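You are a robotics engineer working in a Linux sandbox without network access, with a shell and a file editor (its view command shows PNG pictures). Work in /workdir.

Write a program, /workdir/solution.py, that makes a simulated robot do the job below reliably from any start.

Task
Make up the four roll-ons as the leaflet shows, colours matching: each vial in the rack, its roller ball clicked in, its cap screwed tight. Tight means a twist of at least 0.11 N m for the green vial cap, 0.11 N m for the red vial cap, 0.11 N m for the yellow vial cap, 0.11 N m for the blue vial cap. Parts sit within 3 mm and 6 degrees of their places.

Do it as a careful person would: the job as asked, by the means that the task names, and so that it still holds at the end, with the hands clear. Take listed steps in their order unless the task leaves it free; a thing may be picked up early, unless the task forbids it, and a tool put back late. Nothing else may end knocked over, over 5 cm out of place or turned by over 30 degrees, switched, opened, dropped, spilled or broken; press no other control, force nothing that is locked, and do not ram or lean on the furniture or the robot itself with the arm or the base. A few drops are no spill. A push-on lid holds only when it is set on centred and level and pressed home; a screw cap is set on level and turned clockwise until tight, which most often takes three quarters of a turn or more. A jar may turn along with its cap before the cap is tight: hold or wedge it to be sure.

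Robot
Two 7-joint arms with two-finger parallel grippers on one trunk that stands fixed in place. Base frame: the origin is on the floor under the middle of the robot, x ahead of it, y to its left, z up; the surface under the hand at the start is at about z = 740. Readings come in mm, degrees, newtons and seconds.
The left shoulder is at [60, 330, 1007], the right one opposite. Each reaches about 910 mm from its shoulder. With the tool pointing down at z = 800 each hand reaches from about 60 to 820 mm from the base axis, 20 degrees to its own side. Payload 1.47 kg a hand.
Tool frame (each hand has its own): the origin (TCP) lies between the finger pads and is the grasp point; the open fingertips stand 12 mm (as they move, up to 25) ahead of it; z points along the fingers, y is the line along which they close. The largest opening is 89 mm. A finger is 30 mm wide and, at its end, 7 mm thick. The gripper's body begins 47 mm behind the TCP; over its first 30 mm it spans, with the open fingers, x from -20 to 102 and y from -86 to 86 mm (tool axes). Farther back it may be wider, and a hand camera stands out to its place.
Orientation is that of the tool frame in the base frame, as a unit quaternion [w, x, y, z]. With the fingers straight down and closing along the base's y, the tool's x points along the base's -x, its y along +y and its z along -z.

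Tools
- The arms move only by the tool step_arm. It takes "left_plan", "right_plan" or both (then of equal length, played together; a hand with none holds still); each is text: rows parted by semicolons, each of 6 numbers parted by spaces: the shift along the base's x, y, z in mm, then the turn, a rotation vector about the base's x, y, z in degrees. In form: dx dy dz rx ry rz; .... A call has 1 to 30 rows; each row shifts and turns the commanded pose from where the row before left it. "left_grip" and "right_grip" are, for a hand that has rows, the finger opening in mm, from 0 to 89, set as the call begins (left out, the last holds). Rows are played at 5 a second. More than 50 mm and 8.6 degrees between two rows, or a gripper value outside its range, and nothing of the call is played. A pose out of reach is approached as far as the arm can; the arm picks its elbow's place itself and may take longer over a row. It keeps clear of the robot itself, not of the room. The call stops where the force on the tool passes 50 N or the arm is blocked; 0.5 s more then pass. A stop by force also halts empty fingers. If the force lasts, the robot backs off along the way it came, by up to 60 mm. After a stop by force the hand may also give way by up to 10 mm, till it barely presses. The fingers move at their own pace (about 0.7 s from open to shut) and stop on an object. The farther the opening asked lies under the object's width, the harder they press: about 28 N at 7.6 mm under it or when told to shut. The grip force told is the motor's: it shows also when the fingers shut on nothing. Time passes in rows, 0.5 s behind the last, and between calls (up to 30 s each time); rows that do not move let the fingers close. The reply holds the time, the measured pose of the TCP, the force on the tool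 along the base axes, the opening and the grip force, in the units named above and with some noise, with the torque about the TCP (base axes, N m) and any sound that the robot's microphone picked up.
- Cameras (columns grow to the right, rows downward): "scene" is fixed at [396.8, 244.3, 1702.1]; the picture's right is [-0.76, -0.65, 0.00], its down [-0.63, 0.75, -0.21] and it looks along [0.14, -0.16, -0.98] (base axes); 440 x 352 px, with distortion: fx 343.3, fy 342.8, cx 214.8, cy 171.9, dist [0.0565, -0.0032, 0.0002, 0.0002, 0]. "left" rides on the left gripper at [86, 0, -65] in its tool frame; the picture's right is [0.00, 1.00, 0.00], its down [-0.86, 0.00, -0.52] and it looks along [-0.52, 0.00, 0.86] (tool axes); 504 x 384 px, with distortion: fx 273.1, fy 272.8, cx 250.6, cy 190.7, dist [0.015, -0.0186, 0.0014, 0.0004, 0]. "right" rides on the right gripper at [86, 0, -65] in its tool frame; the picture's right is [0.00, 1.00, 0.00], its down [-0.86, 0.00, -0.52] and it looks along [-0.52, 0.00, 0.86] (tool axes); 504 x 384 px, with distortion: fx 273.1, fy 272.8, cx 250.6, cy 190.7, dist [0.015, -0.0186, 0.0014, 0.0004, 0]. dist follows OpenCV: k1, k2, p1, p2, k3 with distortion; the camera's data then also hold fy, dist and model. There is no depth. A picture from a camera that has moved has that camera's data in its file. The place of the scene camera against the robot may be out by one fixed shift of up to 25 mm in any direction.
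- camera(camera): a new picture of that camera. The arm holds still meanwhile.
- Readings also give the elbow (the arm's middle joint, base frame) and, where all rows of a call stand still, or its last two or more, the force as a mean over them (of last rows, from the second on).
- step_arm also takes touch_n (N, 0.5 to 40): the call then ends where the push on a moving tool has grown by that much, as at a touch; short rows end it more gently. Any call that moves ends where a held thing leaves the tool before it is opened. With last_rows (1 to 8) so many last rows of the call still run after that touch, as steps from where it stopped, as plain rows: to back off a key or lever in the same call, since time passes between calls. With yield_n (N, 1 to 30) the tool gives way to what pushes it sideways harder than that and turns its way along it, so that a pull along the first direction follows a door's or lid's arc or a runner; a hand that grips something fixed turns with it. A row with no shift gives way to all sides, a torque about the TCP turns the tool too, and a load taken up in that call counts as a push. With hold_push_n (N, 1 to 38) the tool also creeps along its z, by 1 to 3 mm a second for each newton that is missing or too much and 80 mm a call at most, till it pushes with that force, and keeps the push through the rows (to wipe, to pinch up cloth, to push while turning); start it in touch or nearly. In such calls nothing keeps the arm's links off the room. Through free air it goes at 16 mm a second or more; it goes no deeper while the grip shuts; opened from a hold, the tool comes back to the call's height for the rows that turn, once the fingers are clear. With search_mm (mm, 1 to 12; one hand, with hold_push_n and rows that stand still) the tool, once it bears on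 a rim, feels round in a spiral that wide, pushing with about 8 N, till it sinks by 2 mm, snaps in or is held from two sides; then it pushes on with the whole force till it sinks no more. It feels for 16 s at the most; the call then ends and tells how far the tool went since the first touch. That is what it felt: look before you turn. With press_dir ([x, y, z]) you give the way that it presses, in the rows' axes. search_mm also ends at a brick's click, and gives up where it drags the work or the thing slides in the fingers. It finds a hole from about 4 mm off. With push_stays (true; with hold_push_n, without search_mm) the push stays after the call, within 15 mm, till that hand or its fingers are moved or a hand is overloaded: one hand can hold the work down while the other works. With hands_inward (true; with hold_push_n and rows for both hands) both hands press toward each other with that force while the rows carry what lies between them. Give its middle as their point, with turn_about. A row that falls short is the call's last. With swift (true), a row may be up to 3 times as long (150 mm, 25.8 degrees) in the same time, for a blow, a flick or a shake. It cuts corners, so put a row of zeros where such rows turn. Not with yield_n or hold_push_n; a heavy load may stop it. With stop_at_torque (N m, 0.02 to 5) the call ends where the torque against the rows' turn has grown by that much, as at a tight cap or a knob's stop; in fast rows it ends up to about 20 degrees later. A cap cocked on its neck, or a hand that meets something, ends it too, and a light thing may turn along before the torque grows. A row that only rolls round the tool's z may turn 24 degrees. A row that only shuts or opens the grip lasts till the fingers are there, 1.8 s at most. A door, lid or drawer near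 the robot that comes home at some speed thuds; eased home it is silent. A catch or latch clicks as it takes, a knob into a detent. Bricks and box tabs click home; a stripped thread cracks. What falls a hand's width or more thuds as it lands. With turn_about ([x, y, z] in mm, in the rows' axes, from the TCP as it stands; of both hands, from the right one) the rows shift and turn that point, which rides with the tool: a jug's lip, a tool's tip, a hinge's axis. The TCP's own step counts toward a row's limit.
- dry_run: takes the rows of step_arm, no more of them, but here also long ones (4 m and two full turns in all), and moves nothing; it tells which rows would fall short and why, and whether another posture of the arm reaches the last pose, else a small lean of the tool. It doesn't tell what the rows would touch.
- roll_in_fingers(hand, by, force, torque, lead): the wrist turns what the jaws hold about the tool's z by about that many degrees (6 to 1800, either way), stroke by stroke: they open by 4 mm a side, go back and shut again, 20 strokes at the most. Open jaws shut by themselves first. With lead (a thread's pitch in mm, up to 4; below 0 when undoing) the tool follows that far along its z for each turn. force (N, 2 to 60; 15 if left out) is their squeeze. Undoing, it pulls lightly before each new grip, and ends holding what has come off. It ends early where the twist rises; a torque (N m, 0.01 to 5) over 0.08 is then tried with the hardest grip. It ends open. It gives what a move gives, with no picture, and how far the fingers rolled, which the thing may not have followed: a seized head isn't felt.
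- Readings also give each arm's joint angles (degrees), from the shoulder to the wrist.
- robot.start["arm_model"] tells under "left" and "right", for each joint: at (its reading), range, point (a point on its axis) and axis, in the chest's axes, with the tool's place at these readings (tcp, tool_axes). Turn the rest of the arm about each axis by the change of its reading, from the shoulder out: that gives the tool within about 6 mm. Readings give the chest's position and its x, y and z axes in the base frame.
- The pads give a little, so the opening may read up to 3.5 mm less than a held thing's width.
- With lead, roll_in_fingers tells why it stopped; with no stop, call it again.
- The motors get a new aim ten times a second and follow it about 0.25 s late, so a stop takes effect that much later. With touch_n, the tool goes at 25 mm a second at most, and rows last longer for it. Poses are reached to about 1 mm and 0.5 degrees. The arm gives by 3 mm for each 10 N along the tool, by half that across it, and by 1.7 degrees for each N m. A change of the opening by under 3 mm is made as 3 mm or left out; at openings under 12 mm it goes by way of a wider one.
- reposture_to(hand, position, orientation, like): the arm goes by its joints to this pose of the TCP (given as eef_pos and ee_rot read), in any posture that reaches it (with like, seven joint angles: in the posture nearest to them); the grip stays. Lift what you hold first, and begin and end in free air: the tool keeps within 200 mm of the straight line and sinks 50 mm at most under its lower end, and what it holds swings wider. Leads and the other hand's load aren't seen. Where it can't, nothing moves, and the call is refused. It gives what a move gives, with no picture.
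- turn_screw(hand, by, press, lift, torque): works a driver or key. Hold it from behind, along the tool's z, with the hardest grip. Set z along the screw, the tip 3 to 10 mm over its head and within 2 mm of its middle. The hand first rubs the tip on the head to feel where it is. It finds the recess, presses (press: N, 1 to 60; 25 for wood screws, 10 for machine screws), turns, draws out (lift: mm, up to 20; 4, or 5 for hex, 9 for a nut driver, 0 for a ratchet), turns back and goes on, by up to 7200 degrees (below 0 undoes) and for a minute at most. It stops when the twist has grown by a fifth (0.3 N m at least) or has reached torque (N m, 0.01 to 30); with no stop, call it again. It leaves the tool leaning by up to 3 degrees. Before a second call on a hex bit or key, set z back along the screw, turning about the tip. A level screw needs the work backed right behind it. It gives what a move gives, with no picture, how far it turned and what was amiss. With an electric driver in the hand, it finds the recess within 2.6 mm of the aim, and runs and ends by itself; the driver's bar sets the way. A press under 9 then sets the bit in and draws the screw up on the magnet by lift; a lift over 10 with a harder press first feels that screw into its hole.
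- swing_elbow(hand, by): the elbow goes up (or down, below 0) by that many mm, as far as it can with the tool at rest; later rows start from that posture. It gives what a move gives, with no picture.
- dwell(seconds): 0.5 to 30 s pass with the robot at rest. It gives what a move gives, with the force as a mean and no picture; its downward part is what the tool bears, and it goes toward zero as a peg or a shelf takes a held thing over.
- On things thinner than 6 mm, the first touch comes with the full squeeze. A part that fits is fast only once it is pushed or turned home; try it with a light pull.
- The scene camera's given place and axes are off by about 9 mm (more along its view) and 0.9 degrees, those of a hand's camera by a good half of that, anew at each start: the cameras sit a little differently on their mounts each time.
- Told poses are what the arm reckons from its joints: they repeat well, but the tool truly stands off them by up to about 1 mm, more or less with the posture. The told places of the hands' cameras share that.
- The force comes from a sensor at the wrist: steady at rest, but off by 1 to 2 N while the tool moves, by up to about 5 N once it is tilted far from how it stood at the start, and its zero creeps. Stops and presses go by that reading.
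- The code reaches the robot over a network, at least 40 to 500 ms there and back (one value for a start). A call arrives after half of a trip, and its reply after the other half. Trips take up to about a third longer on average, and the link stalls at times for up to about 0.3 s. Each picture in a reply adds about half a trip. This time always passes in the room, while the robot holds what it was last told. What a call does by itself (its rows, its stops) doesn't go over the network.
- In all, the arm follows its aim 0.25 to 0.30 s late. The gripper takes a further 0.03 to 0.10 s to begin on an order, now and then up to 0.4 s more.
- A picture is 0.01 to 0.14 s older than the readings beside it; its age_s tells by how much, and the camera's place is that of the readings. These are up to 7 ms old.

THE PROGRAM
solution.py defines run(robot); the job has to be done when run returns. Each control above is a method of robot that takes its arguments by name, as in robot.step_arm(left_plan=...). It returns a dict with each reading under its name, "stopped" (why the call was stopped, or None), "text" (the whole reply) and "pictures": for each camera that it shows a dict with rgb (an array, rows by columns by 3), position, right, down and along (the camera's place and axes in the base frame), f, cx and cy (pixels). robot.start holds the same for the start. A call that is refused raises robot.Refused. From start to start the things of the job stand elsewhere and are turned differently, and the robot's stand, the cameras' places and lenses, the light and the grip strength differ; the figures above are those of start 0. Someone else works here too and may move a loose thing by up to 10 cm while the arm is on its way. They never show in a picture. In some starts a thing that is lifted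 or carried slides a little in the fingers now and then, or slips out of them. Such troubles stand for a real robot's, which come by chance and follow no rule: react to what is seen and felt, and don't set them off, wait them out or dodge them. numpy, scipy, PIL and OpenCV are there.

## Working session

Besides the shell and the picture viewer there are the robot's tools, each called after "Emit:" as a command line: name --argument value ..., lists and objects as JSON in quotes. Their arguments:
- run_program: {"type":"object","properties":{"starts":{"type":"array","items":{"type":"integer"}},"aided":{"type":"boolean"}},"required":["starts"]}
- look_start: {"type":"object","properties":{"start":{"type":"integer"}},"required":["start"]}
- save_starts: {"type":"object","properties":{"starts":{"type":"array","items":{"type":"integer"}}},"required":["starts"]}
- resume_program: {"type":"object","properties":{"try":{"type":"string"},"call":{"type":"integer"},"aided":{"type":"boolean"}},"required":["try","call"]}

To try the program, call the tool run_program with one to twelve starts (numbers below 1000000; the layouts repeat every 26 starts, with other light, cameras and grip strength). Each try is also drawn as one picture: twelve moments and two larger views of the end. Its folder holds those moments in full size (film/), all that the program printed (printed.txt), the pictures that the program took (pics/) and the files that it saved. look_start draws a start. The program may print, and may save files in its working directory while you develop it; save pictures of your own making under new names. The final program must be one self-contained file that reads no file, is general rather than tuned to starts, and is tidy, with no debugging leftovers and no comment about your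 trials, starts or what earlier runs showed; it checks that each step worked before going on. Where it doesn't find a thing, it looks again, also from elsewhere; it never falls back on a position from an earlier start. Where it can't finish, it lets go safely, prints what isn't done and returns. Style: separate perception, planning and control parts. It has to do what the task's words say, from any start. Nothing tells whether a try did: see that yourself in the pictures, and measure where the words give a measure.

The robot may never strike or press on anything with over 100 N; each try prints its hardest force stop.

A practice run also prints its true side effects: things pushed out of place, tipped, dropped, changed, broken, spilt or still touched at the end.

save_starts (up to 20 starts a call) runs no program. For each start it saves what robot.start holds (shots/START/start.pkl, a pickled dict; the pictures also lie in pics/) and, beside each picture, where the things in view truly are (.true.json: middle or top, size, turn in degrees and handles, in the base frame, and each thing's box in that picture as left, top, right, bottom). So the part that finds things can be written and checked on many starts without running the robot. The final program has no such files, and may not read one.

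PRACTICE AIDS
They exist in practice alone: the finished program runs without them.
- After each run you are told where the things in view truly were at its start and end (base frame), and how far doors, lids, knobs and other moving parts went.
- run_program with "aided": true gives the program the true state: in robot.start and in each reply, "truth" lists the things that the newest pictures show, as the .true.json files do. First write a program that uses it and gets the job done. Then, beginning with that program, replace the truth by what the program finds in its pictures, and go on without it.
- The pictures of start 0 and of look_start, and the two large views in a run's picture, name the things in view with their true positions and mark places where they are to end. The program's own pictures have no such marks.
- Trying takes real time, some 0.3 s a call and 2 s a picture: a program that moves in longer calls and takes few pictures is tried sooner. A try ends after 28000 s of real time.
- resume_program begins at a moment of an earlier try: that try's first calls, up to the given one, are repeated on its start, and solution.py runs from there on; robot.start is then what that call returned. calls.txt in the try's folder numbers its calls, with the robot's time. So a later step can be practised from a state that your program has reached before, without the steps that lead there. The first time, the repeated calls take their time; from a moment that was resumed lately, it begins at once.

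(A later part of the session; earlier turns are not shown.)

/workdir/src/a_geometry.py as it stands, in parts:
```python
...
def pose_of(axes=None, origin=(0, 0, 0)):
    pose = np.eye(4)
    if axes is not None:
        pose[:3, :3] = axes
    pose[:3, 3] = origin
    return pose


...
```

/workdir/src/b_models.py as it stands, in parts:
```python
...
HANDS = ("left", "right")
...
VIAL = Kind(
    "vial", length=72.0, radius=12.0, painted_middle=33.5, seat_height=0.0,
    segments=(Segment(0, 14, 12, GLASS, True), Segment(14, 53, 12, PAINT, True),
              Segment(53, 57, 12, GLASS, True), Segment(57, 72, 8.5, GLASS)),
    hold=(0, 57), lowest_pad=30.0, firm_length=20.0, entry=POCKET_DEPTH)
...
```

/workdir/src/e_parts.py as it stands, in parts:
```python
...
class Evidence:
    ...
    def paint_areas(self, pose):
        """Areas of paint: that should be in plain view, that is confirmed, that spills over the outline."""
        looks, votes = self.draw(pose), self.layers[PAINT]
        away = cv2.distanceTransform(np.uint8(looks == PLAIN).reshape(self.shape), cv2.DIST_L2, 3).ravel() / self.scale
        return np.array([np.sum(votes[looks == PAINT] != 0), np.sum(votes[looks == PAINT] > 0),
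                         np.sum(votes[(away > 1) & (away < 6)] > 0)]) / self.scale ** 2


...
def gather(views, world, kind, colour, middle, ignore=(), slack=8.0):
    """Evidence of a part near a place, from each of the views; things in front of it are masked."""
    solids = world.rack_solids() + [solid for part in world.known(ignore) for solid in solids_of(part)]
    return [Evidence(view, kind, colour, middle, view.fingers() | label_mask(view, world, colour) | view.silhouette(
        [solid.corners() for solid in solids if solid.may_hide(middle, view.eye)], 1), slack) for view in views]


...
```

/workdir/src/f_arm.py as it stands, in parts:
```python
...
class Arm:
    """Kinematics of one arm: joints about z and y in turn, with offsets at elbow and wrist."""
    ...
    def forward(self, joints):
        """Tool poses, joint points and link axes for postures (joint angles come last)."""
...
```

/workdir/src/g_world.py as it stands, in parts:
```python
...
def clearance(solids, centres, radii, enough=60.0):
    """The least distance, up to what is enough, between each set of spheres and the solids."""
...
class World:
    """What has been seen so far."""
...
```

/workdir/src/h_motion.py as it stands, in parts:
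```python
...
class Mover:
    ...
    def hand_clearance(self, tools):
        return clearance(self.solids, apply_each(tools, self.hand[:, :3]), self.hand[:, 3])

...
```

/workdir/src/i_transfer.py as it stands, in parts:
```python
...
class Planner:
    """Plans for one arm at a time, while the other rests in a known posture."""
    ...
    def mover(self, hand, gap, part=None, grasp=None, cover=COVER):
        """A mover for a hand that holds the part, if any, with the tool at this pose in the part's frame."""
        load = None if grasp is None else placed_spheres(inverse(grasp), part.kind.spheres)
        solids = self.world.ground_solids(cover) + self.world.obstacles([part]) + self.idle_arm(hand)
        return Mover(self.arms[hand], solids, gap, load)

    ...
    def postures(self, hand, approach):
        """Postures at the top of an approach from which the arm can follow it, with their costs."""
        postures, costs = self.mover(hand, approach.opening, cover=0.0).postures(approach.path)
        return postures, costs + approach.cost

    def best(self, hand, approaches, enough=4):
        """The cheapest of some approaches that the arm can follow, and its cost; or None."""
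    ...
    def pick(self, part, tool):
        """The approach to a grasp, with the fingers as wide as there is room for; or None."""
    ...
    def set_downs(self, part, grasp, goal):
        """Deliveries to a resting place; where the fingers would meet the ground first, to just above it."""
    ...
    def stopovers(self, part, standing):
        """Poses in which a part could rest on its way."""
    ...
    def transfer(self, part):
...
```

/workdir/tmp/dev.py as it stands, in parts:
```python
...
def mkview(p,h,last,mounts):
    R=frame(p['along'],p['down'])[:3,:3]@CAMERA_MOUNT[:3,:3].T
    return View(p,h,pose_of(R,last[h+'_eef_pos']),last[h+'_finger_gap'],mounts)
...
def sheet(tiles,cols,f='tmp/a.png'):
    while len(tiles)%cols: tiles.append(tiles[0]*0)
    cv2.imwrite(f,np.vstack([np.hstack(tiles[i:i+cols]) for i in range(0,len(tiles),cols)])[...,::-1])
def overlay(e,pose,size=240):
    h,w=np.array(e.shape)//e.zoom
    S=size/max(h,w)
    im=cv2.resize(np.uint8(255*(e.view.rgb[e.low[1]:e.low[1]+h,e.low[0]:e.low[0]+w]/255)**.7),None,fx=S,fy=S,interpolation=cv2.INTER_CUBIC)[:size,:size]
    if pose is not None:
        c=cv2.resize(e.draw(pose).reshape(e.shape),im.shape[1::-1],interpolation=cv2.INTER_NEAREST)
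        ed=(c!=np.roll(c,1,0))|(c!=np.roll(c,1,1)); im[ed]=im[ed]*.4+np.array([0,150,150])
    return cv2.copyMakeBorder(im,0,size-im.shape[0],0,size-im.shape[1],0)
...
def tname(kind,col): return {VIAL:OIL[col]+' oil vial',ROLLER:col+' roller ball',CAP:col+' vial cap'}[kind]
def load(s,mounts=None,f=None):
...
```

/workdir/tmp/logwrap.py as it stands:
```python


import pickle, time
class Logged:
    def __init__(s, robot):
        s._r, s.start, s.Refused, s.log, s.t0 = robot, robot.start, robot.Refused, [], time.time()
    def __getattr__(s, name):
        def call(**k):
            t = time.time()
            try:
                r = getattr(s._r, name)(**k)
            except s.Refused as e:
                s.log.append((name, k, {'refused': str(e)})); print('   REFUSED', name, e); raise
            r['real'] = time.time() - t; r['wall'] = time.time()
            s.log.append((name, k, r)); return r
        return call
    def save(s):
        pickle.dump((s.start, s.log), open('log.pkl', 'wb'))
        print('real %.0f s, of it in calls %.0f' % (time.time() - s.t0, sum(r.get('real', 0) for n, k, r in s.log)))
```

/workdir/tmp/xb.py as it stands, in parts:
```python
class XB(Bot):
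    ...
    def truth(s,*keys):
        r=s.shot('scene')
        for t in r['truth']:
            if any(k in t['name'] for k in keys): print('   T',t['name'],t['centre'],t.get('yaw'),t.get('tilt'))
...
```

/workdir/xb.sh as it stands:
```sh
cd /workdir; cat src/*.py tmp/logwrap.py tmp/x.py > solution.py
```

Emit:
run_program --starts '[0,2]' --aided true

```text
start 0: the program ran to its end; ended at 2270 s after 1118 calls; force stops 0; side effects: none; picture: runs/018_start0/film.png
truly, at the start (base frame, mm): vial rack middle [524.0, 25.0, 764.0], turned -7.0 degrees; rosemary oil vial middle [691.0, 288.0, 784.0], turned -46.0 degrees; hibiscus oil vial middle [553.0, 244.0, 784.0], turned 49.0 degrees; argan oil vial middle [504.0, 289.0, 784.0], turned -85.0 degrees; mint oil vial middle [618.0, 272.0, 784.0], turned 55.0 degrees; green roller ball middle [738.0, 261.0, 755.0], turned 96.0 degrees; green vial cap middle [742.0, 12.0, 760.0], turned -173.0 degrees; red roller ball middle [723.0, 211.0, 755.0], turned -2.0 degrees; red vial cap middle [526.0, -164.0, 760.0], turned 137.0 degrees; yellow roller ball middle [724.0, -86.0, 755.0], turned 14.0 degrees; yellow vial cap middle [491.0, -118.0, 760.0], turned -145.0 degrees; blue roller ball middle [724.0, 93.0, 755.0], turned -45.0 degrees; blue vial cap middle [594.0, -271.0, 752.0], turned -148.0 degrees; roll-on kit board middle [618.0, 60.0, 749.0], turned -90.0 degrees
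truly, at the end (base frame, mm): vial rack middle [523.0, 26.0, 764.0], turned -9.0 degrees; rosemary oil vial middle [449.0, 48.0, 793.0], turned -99.0 degrees; hibiscus oil vial middle [499.0, 40.0, 794.0], turned -99.0 degrees; argan oil vial middle [549.0, 32.0, 795.0], turned -8.0 degrees; mint oil vial middle [598.0, 25.0, 796.0], turned 81.0 degrees; green roller ball middle [364.0, -135.0, 747.0], turned -91.0 degrees; green vial cap middle [742.0, 12.0, 760.0], turned -173.0 degrees; red roller ball middle [350.0, -44.0, 747.0], turned 90.0 degrees; red vial cap middle [526.0, -164.0, 760.0], turned 137.0 degrees; yellow vial cap middle [548.0, 32.0, 835.0], turned -89.0 degrees; blue roller ball middle [350.0, 150.0, 747.0], turned 86.0 degrees; blue vial cap middle [594.0, -271.0, 752.0], turned -148.0 degrees
762s lower() -> False height -0.7 lateral 1.0 force [ 0.5 -0.3  1.5]
1065 1764s put_down() -> None gap 24.4
1065 1764s recover() -> None gap 24.4
1070 1770s track_rack() -> True (522.8 24.6 780.7|-0.02 -0.01 1.00) yaw -4.9
1070 1770s track_roll_on(green) -> 0.35 neck off [-0.7  0.4]
1070 1770s track_roll_on(red) -> 0.05 neck off [ 0.2 -0. ]
1070 1770s track_roll_on(yellow) -> 0.00 neck off [-0.   0.7]
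1070 1770s track_roll_on(blue) -> -0.14 neck off [0.5 0.6]
   green vial: 0.34714266292536305
   red vial: 0.04770342662534553
   yellow roller ball: 0.0
   blue vial: -0.14163210848175561
1076 1777s track_part(yellow cap) -> 0.35 moved [-0.  0. -0.] turned 0.1
1076 1778s transfer(yellow cap) -> left tilt0 open40 cost0 
1081 1785s glance_at(yellow cap) -> (480.3 -104.5 760.0|0.58 -0.82 0.00) moved [-1.2 -0.4  0. ] turned 0.0
1083 1789s lower() -> False height 0.0 lateral 0.4 force [ 0.3 -0.2  1.3]
1085 1793s pick_up(yellow cap) -> None gap 23.8
1086 1794s fit_held(yellow cap) -> (481.5 -104.5 850.4|0.57 -0.82 0.00) moved [ 0.2 -0.3 -0. ] turned 0.2
1092 1803s fit_held(yellow cap) -> (547.3 33.9 884.5|-0.03 -0.07 1.00) moved [ 0.  -0.  -1.3] turned 4.2
1094 1811s lower() -> True height -0.1 lateral 0.6 force [ 4.8  1.3 -2.8]
1096 1814s fit_in() -> None gap 33.7
1101 1819s track_rack() -> True (522.9 24.8 780.6|-0.02 -0.02 1.00) yaw -5.0
1101 1820s track_roll_on(green) -> -0.08 neck off [0.4 0.9]
1101 1820s track_roll_on(red) -> -0.97 neck off [0.1 0.9]
1101 1820s track_roll_on(yellow) -> -2.00 neck off [-0.   0.7]
1101 1820s track_roll_on(blue) -> -0.46 neck off [0.  0.7]
   green vial: -0.07851993514843904
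   red vial: -0.9740582342920997
   yellow cap: -2.0
   blue vial: -0.46070124992001654
1110 1832s lower() -> False height -0.4 lateral 1.1 force [0.6 0.3 1.4]
1111 1877s roll(left) -> . (530.0, 'the twist at the wrist rose to the torque asked for')
1112 1878s screw_down(yellow cap) -> None gap 36.0
1117 1885s track_rack() -> True (522.6 25.7 781.1|-0.02 0.00 1.00) yaw -8.8
1117 1885s track_roll_on(green) -> 0.17 neck off [-0.6  0.5]
1117 1885s track_roll_on(red) -> 0.42 neck off [-0.3  0.3]
1117 1885s track_roll_on(yellow) -> -2.00 neck off [-0.   0.1]
1117 1885s track_roll_on(blue) -> -0.14 neck off [0.5 0.6]
   green vial: 0.16543826026250438
   red vial: 0.42361611207709166
   yellow cap: -2.0
   blue vial: -0.13637655342988847
Not done: green roller ball, red roller ball, blue roller ball, green cap, red cap, blue cap.
real 1888 s, of it in calls 1792

start 2: the program ran to its end; ended at 1898 s after 907 calls; force stops 0; side effects: none; picture: runs/018_start2/film.png
truly, at the start (base frame, mm): vial rack middle [578.0, -40.0, 765.0], turned -90.0 degrees; rosemary oil vial middle [658.0, 306.0, 776.0], turned -50.0 degrees; hibiscus oil vial middle [504.0, 114.0, 784.0], turned -91.0 degrees; argan oil vial middle [431.0, 250.0, 752.0], turned -52.0 degrees; mint oil vial middle [663.0, -83.0, 784.0], turned -15.0 degrees; green roller ball middle [660.0, -131.0, 755.0], turned -25.0 degrees; green vial cap middle [661.0, -22.0, 760.0], turned 163.0 degrees; red roller ball middle [654.0, 111.0, 755.0], turned 157.0 degrees; red vial cap middle [451.0, -234.0, 752.0], turned 178.0 degrees; yellow roller ball middle [725.0, 153.0, 755.0], turned 147.0 degrees; yellow vial cap middle [575.0, -195.0, 760.0], turned 147.0 degrees; blue roller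 ball middle [733.0, -232.0, 755.0], turned 171.0 degrees; blue vial cap middle [587.0, -354.0, 752.0], turned -174.0 degrees; roll-on kit board middle [618.0, -40.0, 749.0], turned -90.0 degrees
truly, at the end (base frame, mm): vial rack middle [578.0, -40.0, 765.0], turned -90.0 degrees; rosemary oil vial middle [588.0, 35.0, 796.0], turned -180.0 degrees; hibiscus oil vial middle [505.0, 118.0, 784.0], turned -99.0 degrees; argan oil vial middle [588.0, -65.0, 796.0], turned 1.0 degrees; mint oil vial middle [588.0, -114.0, 796.0], turned -90.0 degrees; green roller ball middle [423.0, -90.0, 747.0], turned -92.0 degrees; green vial cap middle [659.0, -19.0, 760.0], turned 135.0 degrees; red roller ball middle [652.0, 111.0, 755.0], turned 165.0 degrees; red vial cap middle [451.0, -234.0, 752.0], turned 178.0 degrees; yellow vial cap middle [588.0, -65.0, 836.0], turned 2.0 degrees; blue roller ball middle [424.0, 31.0, 747.0], turned -92.0 degrees; blue vial cap middle [587.0, -354.0, 752.0], turned -174.0 degrees
lse height -0.3 lateral 0.9 force [-1.   0.7 -0.8]
 848 1485s pick_up(blue roller ball) -> None gap 14.7
 849 1486s fit_held(blue roller ball) -> None moved [0. 0. 0.] turned 0.0
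Setback: the blue roller ball does not sit in the fingers as it should.
 852 1494s lower() -> False height -0.4 lateral 0.4 force [-1.   2.5  2. ]
 854 1497s put_down() -> None gap 24.5
 854 1497s recover() -> None gap 24.5
 859 1502s track_rack() -> True (578.2 -39.7 783.6|-0.00 -0.00 1.00) yaw -90.0
 859 1502s track_roll_on(green) -> -0.75 neck off [ 0.6 -0.4]
 859 1502s track_roll_on(yellow) -> 0.00 neck off [0.4 0.5]
 859 1502s track_roll_on(blue) -> -0.63 neck off [-0.2 -0. ]
   green vial: -0.7492198976845749
   yellow roller ball: 0.0
   blue vial: -0.6252284221874302
 866 1512s track_part(yellow cap) -> 0.54 moved [-2.5  0.7 -0. ] turned 0.3
 866 1513s transfer(yellow cap) -> right tilt8 open40 cost36 
 870 1518s glance_at(yellow cap) -> (567.5 -212.2 760.0|0.25 0.97 0.00) moved [-0.1 -0.9  0. ] turned 0.0
 872 1522s lower() -> False height -0.4 lateral 0.2 force [0.1 0.1 0.1]
 874 1527s pick_up(yellow cap) -> None gap 23.4
 875 1527s fit_held(yellow cap) -> (567.0 -211.8 849.5|0.25 0.97 0.02) moved [-0.  -0.2  0. ] turned 1.2
 880 1538s fit_held(yellow cap) -> (589.0 -65.8 897.9|0.01 -0.01 1.00) moved [-0.  0. -0.] turned 0.2
 882 1546s lower() -> True height 15.5 lateral 0.7 force [-0.3 -0.7  1.4]
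 885 1556s fit_in() -> None gap 33.6
 890 1562s track_rack() -> True (578.1 -39.6 782.6|0.01 -0.00 1.00) yaw -89.9
 890 1562s track_roll_on(green) -> -0.85 neck off [ 0.3 -0.2]
 890 1562s track_roll_on(yellow) -> 0.00 neck off [-0.1 -0.1]
 890 1562s track_roll_on(blue) -> -0.45 neck off [-0.8 -0.5]
   green vial: -0.8475334232658008
   yellow cap: 0.0
   blue vial: -0.4468724403036058
 899 1576s lower() -> False height -0.6 lateral 0.4 force [-0.8  0.9 -0.6]
 900 1632s roll(left) -> . (541.0, 'the twist at the wrist rose to the torque asked for')
 901 1634s screw_down(yellow cap) -> None gap 36.4
 906 1639s track_rack() -> True (578.2 -39.7 783.0|0.00 -0.00 1.00) yaw -90.0
 906 1639s track_roll_on(green) -> -0.61 neck off [ 0.6 -0.2]
 906 1639s track_roll_on(yellow) -> -2.00 neck off [-0.4  0.3]
 906 1640s track_roll_on(blue) -> -0.83 neck off [-0.3  0.4]
   green vial: -0.6080007177322639
   yellow cap: -2.0
   blue vial: -0.8284616737592301
Not done: red vial, green roller ball, red roller ball, blue roller ball, green cap, red cap, blue cap.
real 1642 s, of it in calls 1561
```

```bash
cd /workdir; for s in 0 2; do echo == $s; grep -c . runs/018_start$s/printed.txt; grep Setback runs/018_start$s/printed.txt | sort | uniq -c; done; grep -v "track_roll_on\|^   [a-z]" runs/018_start0/printed.txt | head -70 | cut -c1-150
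```

```text
== 0
611
      8 Setback: the blue roller ball does not sit in the fingers as it should.
      7 Setback: the green roller ball does not sit in the fingers as it should.
      7 Setback: the red roller ball does not sit in the fingers as it should.
      1 Setback: the red roller ball slipped out of the fingers.
      1 Setback: the red vial does not sit in the fingers as it should.
      1 Setback: the red vial is not where it was.
      1 Setback: the yellow vial does not sit in the fingers as it should.
      1 Setback: the yellow vial has been moved.
== 2
477
      5 Setback: the blue roller ball does not sit in the fingers as it should.
      1 Setback: the blue roller ball has been moved.
      1 Setback: the fingers missed the blue roller ball.
      2 Setback: the fingers missed the red vial.
      8 Setback: the green roller ball does not sit in the fingers as it should.
      1 Setback: the rack has been moved.
      3 Setback: the red vial does not sit in the fingers as it should.
      1 Setback: the red vial has been moved.
      2 Setback: the red vial is not where it was.
  36   73s survey() -> True missing []
  40   83s track_rack() -> True (523.1 25.4 780.9|-0.01 -0.00 1.00) yaw -7.4
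  48   95s track_part(green vial) -> 0.83 moved [-0. -0.  0.] turned 0.0
  48   95s transfer(green vial) -> left tilt0 open40 cost0 
  51   99s glance_at(green vial) -> (691.5 288.4 748.0|0.00 0.00 1.00) moved [0.4 0.4 0. ] turned 0.0
  56  106s lower() -> False height -0.2 lateral 0.4 force [0.  0.1 0.2]
  58  111s pick_up(green vial) -> None gap 24.1
  59  111s fit_held(green vial) -> (691.2 288.3 837.9|-0.02 0.03 1.00) moved [-0.8  0.8  0. ] turned 2.0
  63  119s fit_held(green vial) -> (448.9 44.8 837.1|-0.01 0.00 1.00) moved [ 0.  -0.  -0.1] turned 0.1
  67  134s lower() -> True height 1.0 lateral 0.7 force [0.  0.1 0.7]
  69  137s fit_in() -> None gap 34.0
  74  144s track_rack() -> True (523.4 25.0 780.3|-0.02 -0.00 1.00) yaw -7.3
  78  150s track_part(red vial) -> 1.16 moved [ 0.3 -0.2  0. ] turned 0.0
  78  150s transfer(red vial) -> left tilt0 open40 cost0 
  82  155s glance_at(red vial) -> (553.4 244.5 748.0|0.00 0.00 1.00) moved [0.2 0.2 0. ] turned 0.0
  86  162s lower() -> False height 0.0 lateral 0.2 force [0.  0.2 0.3]
  88  167s pick_up(red vial) -> None gap 24.1
  89  168s fit_held(red vial) -> (554.0 243.2 837.7|0.03 -0.03 1.00) moved [ 1.7 -1.6  0. ] turned 2.8
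Setback: the red vial does not sit in the fingers as it should.
  89  168s recover() -> None gap 24.1
  95  178s track_rack() -> True (523.3 25.0 780.7|-0.02 -0.00 1.00) yaw -7.3
 102  189s track_part(yellow vial) -> 0.94 moved [-0.3  0.1 -0.6] turned 0.9
 102  189s transfer(yellow vial) -> left tilt1 open40 cost0 
 105  193s glance_at(yellow vial) -> (504.8 288.8 747.4|-0.01 0.01 1.00) moved [0.2 0.3 0. ] turned 0.0
 110  202s lower() -> False height -0.2 lateral 0.5 force [-0.1  0.3  0.2]
 112  208s pick_up(yellow vial) -> None gap 24.1
 113  209s fit_held(yellow vial) -> (503.8 287.5 838.0|-0.01 0.02 1.00) moved [ 0.1 -1.1  0. ] turned 0.3
 119  223s fit_held(yellow vial) -> (549.2 30.9 835.6|-0.03 0.00 1.00) moved [ 0.  -0.  -2.7] turned 0.4
Setback: the yellow vial does not sit in the fingers as it should.
 120  225s recover() -> None gap 24.1
 125  231s track_rack() -> True (523.6 25.0 780.4|-0.02 -0.00 1.00) yaw -7.2
 131  240s track_part(blue vial) -> 0.97 moved [0.4 0.  0.8] turned 0.5
 131  240s transfer(blue vial) -> left tilt15 open40 cost0 
 134  244s glance_at(blue vial) -> (617.9 271.6 748.0|0.00 0.00 1.00) moved [-0.4 -0.5  0. ] turned 0.0
 137  250s lower() -> False height -0.2 lateral 0.7 force [-0.9  0.2  1. ]
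 139  255s pick_up(blue vial) -> None gap 24.1
 140  256s fit_held(blue vial) -> (615.1 273.6 838.7|0.04 -0.03 1.00) moved [-1.4  0.9  0. ] turned 2.8
 144  265s fit_held(blue vial) -> (597.8 25.8 840.9|0.01 -0.00 1.00) moved [-0.  -0.   0.8] turned 1.5
 146  271s lower() -> True height 20.7 lateral 1.1 force [-1.   0.1  0.4]
 149  282s fit_in() -> None gap 34.0
 154  288s track_rack() -> True (523.8 25.0 780.6|-0.02 -0.00 1.00) yaw -7.4
 158  294s track_part(red vial) -> 0.00 moved [0. 0. 0.] turned 0.0
 160  297s track_part(red vial) -> 0.18 moved [  50.   -45.6 -110.6] turned 89.2
 163  301s track_part(red vial) -> None moved [0. 0. 0.] turned 0.0
Setback: the red vial is not where it was.
 163  301s recover() -> None gap 88.8
 167  307s track_rack() -> True (523.5 25.4 780.5|-0.02 -0.01 1.00) yaw -7.3
 171  315s track_part(yellow vial) -> 0.00 moved [0. 0. 0.] turned 0.0
 173  318s track_part(yellow vial) -> 0.00 moved [0. 0. 0.] turned 0.0
 176  322s track_part(yellow vial) -> 0.00 moved [0. 0. 0.] turned 0.0
 178  325s track_part(yellow vial) -> 0.00 moved [0. 0. 0.] turned 0.0
 178  326s transfer(yellow vial) -> left tilt0 open40 cost0 
 182  332s glance_at(yellow vial) -> None moved [0. 0. 0.] turned 0.0
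Setback: the yellow vial has been moved.
 183  333s recover() -> None gap 39.9
 188  338s track_rack() -> True (522.7 24.7 781.6|-0.01 -0.00 1.00) yaw -7.5
 193  345s track_part(red vial) -> 1.35 moved [ 0.1  0.  -0. ] turned 0.0
 193  345s transfer(red vial) -> left tilt0 open40 cost0 
 197  351s glance_at(red vial) -> (554.2 243.9 748.0|0.00 0.00 1.00) moved [0.5 0.4 0. ] turned 0.0
 201  356s lower() -> False height 0.0 lateral 0.9 force [ 0.1 -0.1  0.2]
 203  362s pick_up(red vial) -> None gap 24.1
 204  362s fit_held(red vial) -> (553.5 244.2 838.0|0.01 -0.01 1.00) moved [ 0.4 -0.4  0. ] turned 0.1
 208  371s fit_held(red vial) -> (497.8 37.0 839.2|-0.01 -0.00 1.00) moved [-0. -0.  1.] turned 0.1
 213  386s lower() -> True height 1.1 lateral 0.3 force [ 0.3 -0.3  0.5]
 215  390s fit_in() -> None gap 34.0
 220  396s track_rack() -> True (523.4 25.1 780.8|-0.02 -0.01 1.00) yaw -7.3
 250  433s search(yellow vial) -> None 
 254  442s track_part(yellow vial) -> 0.89 moved [ 0.4 -0.2 -0.6] turned 1.9
 254  442s transfer(yellow vial) -> left tilt4 open40 cost0 
 257  446s glance_at(yellow vial) -> (548.8 30.9 772.2|0.19 -0.03 0.98) moved [0. 0. 0.] turned 0.0
```

```bash
cd /workdir && grep -A1 "red vial" runs/018_start2/printed.txt | grep -v "^--" | head -40 | cut -c1-150
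```

```text
  79  155s track_part(red vial) -> 1.18 moved [ 0.1 -0.2  0. ] turned 0.0
  79  155s transfer(red vial) -> left tilt0 open40 cost0 
  83  161s glance_at(red vial) -> (504.2 113.4 748.0|0.00 0.00 1.00) moved [-0.  -0.7  0. ] turned 0.0
  88  169s lower() -> False height -0.3 lateral 0.5 force [-0.7  0.3 -0.5]
  90  174s pick_up(red vial) -> None gap 24.1
  91  175s fit_held(red vial) -> (503.9 113.7 838.5|0.00 -0.04 1.00) moved [-0.1 -1.6 -0. ] turned 2.5
  95  186s fit_held(red vial) -> (588.1 -14.0 834.0|-0.00 -0.05 1.00) moved [ 0.   0.  -0.6] turned 2.9
Setback: the red vial does not sit in the fingers as it should.
 104  215s lower() -> True height 2.9 lateral 0.1 force [-0.4  0.2  0.2]
 189  360s track_part(red vial) -> 1.18 moved [0.9 2.6 0. ] turned 0.0
 189  360s transfer(red vial) -> left tilt0 open40 cost0 
 193  365s glance_at(red vial) -> (504.7 115.0 748.0|0.00 0.00 1.00) moved [-0.4 -0.2  0. ] turned 0.0
 198  372s lower() -> False height 0.2 lateral 0.3 force [-0.1  0.2 -0.2]
 200  378s pick_up(red vial) -> None gap 24.5
 201  379s fit_held(red vial) -> (505.5 114.6 837.6|-0.00 -0.02 1.00) moved [-0.1 -1.8  0. ] turned 1.2
 205  388s fit_held(red vial) -> (588.9 -13.6 830.3|0.00 -0.04 1.00) moved [-0.   0.  -3.3] turned 2.5
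Setback: the red vial does not sit in the fingers as it should.
 213  412s lower() -> True height 3.0 lateral 0.4 force [ 0.   0.1 -0.2]
 224  428s track_part(red vial) -> 1.07 moved [0.2 2.4 0. ] turned 0.0
 224  428s transfer(red vial) -> left tilt0 open40 cost0 
 227  433s glance_at(red vial) -> (504.7 115.0 748.0|0.00 0.00 1.00) moved [-0.3 -1.1  0. ] turned 0.0
 230  440s lower() -> False height 0.7 lateral 0.6 force [-0.2  0.3 -0.3]
 232  445s pick_up(red vial) -> None gap 24.1
 233  446s fit_held(red vial) -> (505.5 117.5 836.9|-0.00 -0.06 1.00) moved [-0.2 -2.   0. ] turned 3.7
Setback: the red vial does not sit in the fingers as it should.
 233  446s recover() -> None gap 24.1
 243  465s track_part(red vial) -> 0.15 moved [   0.9    7.2 -110.3] turned 90.0
 245  468s track_part(red vial) -> None moved [0. 0. 0.] turned 0.0
Setback: the red vial is not where it was.
 252  479s lower() -> False height -0.7 lateral 0.7 force [-0.1  0.2 -0.5]
 263  496s track_part(red vial) -> -0.04 moved [   1.     3.3 -116.5] turned 114.5
 265  499s track_part(red vial) -> None moved [0. 0. 0.] turned 0.0
Setback: the red vial is not where it was.
 271  510s lower() -> False height -0.8 lateral 0.2 force [-0.6  0.2 -0.3]
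 282  527s track_part(red vial) -> 0.00 moved [0. 0. 0.] turned 0.0
 284  530s track_part(red vial) -> 0.00 moved [0. 0. 0.] turned 0.0
 286  533s track_part(red vial) -> 0.00 moved [0. 0. 0.] turned 0.0
 288  537s track_part(red vial) -> 0.00 moved [0. 0. 0.] turned 0.0
 288  537s transfer(red vial) -> left tilt0 open40 cost0 
 290  542s glance_at(red vial) -> (504.1 117.0 876.3|-0.00 -0.00 1.00) moved [0. 0. 0.] turned 0.0
```

```bash
cd /workdir && cat > tmp/lg.py <<'EOF'
exec(open('/workdir/tmp/dev.py').read())
class Log:
    """marks: (index, name, state); views with the call number"""
    def __init__(s,run):
        d=glob.glob(f'runs/{run}')[0]; s.st,s.log=pickle.load(open(d+'/log.pkl','rb'))
        s.marks=[]; s.cams=[]; s.calls=[]; last=s.st; n=0
        for name,k,r in s.log:
            if name=='mark': s.marks.append((n,k['part'],k['state'])); continue
            n+=1; s.calls.append((n,name,k,r))
            if name=='camera': s.cams.append((n,k['camera'],r,last))
            elif 'refused' not in r: last=r
        ch=pose_of(np.array(s.st['chest axes']).T,s.st['chest position']); s.arms={h:Arm(s.st['arm_model'][h],ch) for h in HANDS}
    def world(s,state):
        w=World(); w.rack,w.board,w.leaflet=state['rack'],state['board'],state['leaflet']
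        for p in w.parts.values(): p.pose,p.seated,p.fast,p.done=state['parts'][str(p)]
        return w
    def views(s,n,state,count=1):
        out=[]
        for m,h,r,last in [c for c in s.cams if c[0]<=n][-count:]:
            v=mkview(r['pictures'][h],h,last,state['mounts']); v.truth={t['name']:t for t in r.get('truth',[])}; v.n=m; out.append(v)
        return out
    def each(s,prefix):
        for n,name,state in s.marks:
            if name.startswith(prefix):
                w=s.world(state); ps=[p for p in w.parts.values() if name.endswith(str(p))]
                yield n,name,state,w,(ps[0] if ps else None)
    def show(s,a,b):
        for n,name,k,r in s.calls[a-1:b]:
            if 'refused' in r: print(n,name,'REFUSED',r['refused'][:150]); continue
            if name=='camera': print(n,'camera',k['camera']); continue
            h=k.get('hand') or ('left' if 'left_plan' in k else 'right')
            plan=k.get(h+'_plan',''); rows=plan.split(';')
            print(n,name[:6],h[0],f"{len(rows)}x[{' '.join('%.1f'%float(x) for x in rows[0].split())}]" if plan else '',{a:b for a,b in k.items() if 'plan' not in a and a not in('hand','position','orientation','like')} or '',np.array(r[h+'_eef_pos']),'F',np.array(r[h+'_ft_force']),'M',np.array(r[h+'_moment']).round(2).tolist(),'gap',r[h+'_finger_gap'],r['stopped'] or '',r.get('heard') or '')
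EOF
cat > tmp/t.py <<'EOF'
exec(open('/workdir/tmp/lg.py').read())
tiles=[]
for run,want in (('018_start0',[59,63,89,113,119,140]),('018_start2',[91,95,205])):
    L=Log(run); seen=set()
    for n,name,state,w,p in L.each('fit_held'):
        if n in want or (p.kind is not VIAL and (str(p) not in seen or p.colour=='yellow')):
            seen.add(str(p)); v=L.views(n,state)[0]; e=gather([v],w,p.kind,p.colour,p.middle,[p])
            t=v.truth.get(tname(p.kind,p.colour))
            print(run,n,p,e[0].paint_areas(p.pose),'truth-est',None if t is None else (np.array(t['centre'])-p.middle),t and t['tilt'])
            im=overlay(e[0],p.pose,200); cv2.putText(im,str(n),(3,14),0,.5,(255,255,255)); tiles.append(im)
sheet(tiles,6)
EOF
python3 tmp/t.py
```

```text
018_start0 59 green vial [588.8 545.1   2.9] truth-est [-0.3  0.6 -0.9] 1
018_start0 63 green vial [427.9 427.9   0. ] truth-est [-0.4  0.  -0.2] 2
018_start0 89 red vial [592.8 566.1   0. ] truth-est [-0.4  0.3  0.3] 0
018_start0 113 yellow vial [589.5 572.    0. ] truth-est [ 0.5 -0.3  1. ] 0
018_start0 119 yellow vial [593.  538.3   0. ] truth-est [-1.3  0.1 -2.3] 0
018_start0 140 blue vial [770.2 723.5   0. ] truth-est [-0.8  0.2  0.3] 0
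018_start0 323 red roller ball [132.5  20.8   4.5] truth-est [ 0.1  0.8 -0.6] 90
018_start0 362 yellow roller ball [134.5  95.3   4.5] truth-est [-0.5  0.8  0.5] 91
018_start0 368 yellow roller ball [129.9  71.5   4.1] truth-est [-0.5 -0.6  1.1] 2
018_start0 417 blue roller ball [133.9  18.9   5. ] truth-est [1.  1.2 0.3] 90
018_start0 447 green roller ball [120.3   1.1   8.4] truth-est [-1.8 -0.1 -0.3] 90
018_start0 1086 yellow cap [802.2 599.7   0. ] truth-est [-0.4 -0.5 -1.4] 90
018_start0 1092 yellow cap [796.4 727.   14.1] truth-est [0.3 0.3 0.8] 2
018_start2 91 red vial [553.5 535.4   0. ] truth-est [-0.2  1.1 -0.5] 1
018_start2 95 red vial [591.2 539.9   0. ] truth-est [ 0.1 -1.3 -0.5] 2
018_start2 205 red vial [580.1 485.2   0. ] truth-est [-0.  -1.9 -2.6] 1
018_start2 369 green roller ball [0. 0. 0.] truth-est [-1.5 -0.1 -1.3] 90
018_start2 401 yellow roller ball [129.6  77.4   0.9] truth-est [ 0.2  0.1 -0.5] 90
018_start2 405 yellow roller ball [130.8  84.7   3.4] truth-est [-0.2  0.4  1.5] 3
018_start2 554 blue roller ball [128.9  55.3   0. ] truth-est [0.4 0.  0.6] 90
018_start2 875 yellow cap [822.1 712.7   0. ] truth-est [ 0.5  0.7 -0.8] 90
018_start2 880 yellow cap [816.8 733.7   0. ] truth-est [ 0.9 -0.1  1.5] 2
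```

View /workdir/tmp/a.png

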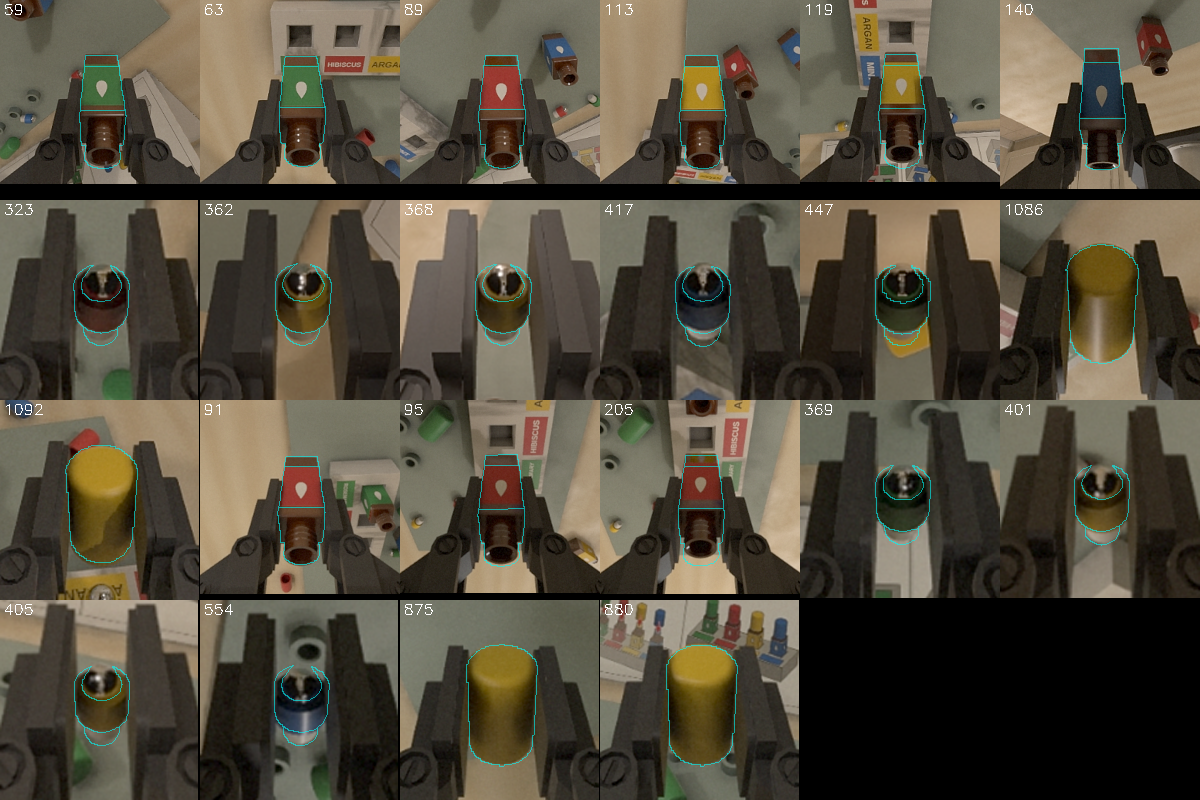

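```bash
cd /workdir && cat > tmp/t.py <<'EOF'
exec(open('/workdir/tmp/lg.py').read())
L=Log('018_start0'); L.show(84,96); L.show(118,122)
for n,name,state,w,p in L.each('put_down'):
    if n>121: break
    pl=Planner(w,L.arms,state['resting']); part=[q for q in w.parts.values() if str(q)==state['held'][0]][0]; g=state['held'][1]
    q=np.array([r for m,nm,k,r in L.calls[:n] if nm!='camera'][-1]['left_joint angles'])
    for goal in pl.stopovers(part,False):
        way=pl.best('left',pl.set_downs(part,g,goal))
        if way: break
    print(n,part,way and (way[0].path[-1][:3].round(2),way[1]))
    if way:
        mv=pl.mover('left',24,part,g); P,C=pl.postures('left',way[0]); print(len(P),mv.clearance(q[None]),mv.clearance(P[:3]))
EOF
python3 tmp/t.py
```

```text
84 step_a l 2x[0.1 0.5 0.5 0.1 -0.0 0.3]  [553.4 244.  822.3] F [0.  0.2 0.3] M [-0.04, -0.01, 0.01] gap 39.9  
85 step_a l 2x[-0.0 0.5 -0.9 0.1 -0.1 -0.2]  [553.5 244.3 821.3] F [0.1 0.2 0.2] M [-0.03, 0.0, 0.0] gap 39.9  
86 step_a l 12x[0.0 0.0 -1.5 0.0 0.0 0.0] {'touch_n': 4} [553.2 244.4 803.4] F [0.  0.2 0.3] M [-0.03, -0.01, 0.01] gap 39.9  
87 step_a l 1x[0.0 0.0 0.0 0.0 0.0 0.0] {'left_grip': 0.0} [553.3 244.4 802.6] F [0.3 0.1 0.4] M [-0.02, 0.01, 0.01] gap 24.1  
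88 step_a l 8x[-0.0 -0.1 11.3 -0.0 0.0 -0.2]  [553.4 243.7 893.1] F [-0.1  0.1 -0.4] M [-0.01, -0.02, 0.0] gap 24.1  
89 camera left
90 step_a l 1x[0.0 0.0 0.0 0.0 0.0 0.0] {'left_grip': 89.0} [553.6 243.8 893. ] F [-0.2  0.   0.2] M [0.0, -0.04, 0.0] gap 88.8  thud
91 repost l   [ 552.9  243.2 1023.2] F [0.1 0.3 0.2] M [-0.05, 0.01, 0.01] gap 88.8  
92 repost l   [523.   24.4 951. ] F [ 0.8  0.2 -0.3] M [-0.03, 0.1, -0.03] gap 88.8  
93 camera left
94 repost l   [472.  -18.4 934.8] F [-0.3 -0.2  0.3] M [0.03, -0.04, -0.01] gap 88.8  
95 camera left
96 repost l   [ 493.7  351.5 1005.6] F [ 1.1  0.3 -1.2] M [-0.09, 0.11, -0.09] gap 88.8  
118 camera left
119 camera left
120 step_a l 1x[0.1 0.2 0.0 -0.0 -0.0 0.0]  [547.   31.2 893.5] F [-0.1  0.1 -0.2] M [-0.03, -0.02, -0.01] gap 24.1  
121 step_a l 1x[0.0 0.0 0.0 0.0 0.0 0.0] {'left_grip': 89.0} [547.1  31.1 893.6] F [0.  0.1 0.3] M [-0.02, -0.01, -0.01] gap 88.8  
122 repost l   [486.4  10.8 946.8] F [-0.1  0.2  0.1] M [-0.03, -0.03, -0.01] gap 88.8  
89 red vial None
89 red vial None
89 red vial None
120 yellow vial None
120 yellow vial None
120 yellow vial None
```

```bash
cd /workdir && cat > tmp/t.py <<'EOF'
exec(open('/workdir/tmp/lg.py').read())
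L=Log('018_start0')
n,name,state,w,p=[x for x in L.each('transfer') if x[0]==78][0]
pl=Planner(w,L.arms,state['resting']); tr=pl.transfer(p); print(tr.pick.path[:,:3,3])
n,name,state,w,_=next(L.each('put_down')); pl=Planner(w,L.arms,state['resting']); part=w.parts[VIAL,'red']; g=state['held'][1]
q=np.array([r for m,nm,k,r in L.calls[:n] if nm!='camera'][-1]['left_joint angles'])
mv=pl.mover('left',24,part,g); P,C=pl.postures('left',tr.pick); print(len(P),mv.clearance(q[None]),mv.hand_clearance(L.arms['left'].forward(q[None])[0]))
EOF
python3 tmp/t.py
```

```text
[[553.2 244.3 893.4]
 [553.2 244.3 863.4]
 [553.2 244.3 833.4]
 [553.2 244.3 803.4]]
0 [15.5] [15.5]
```

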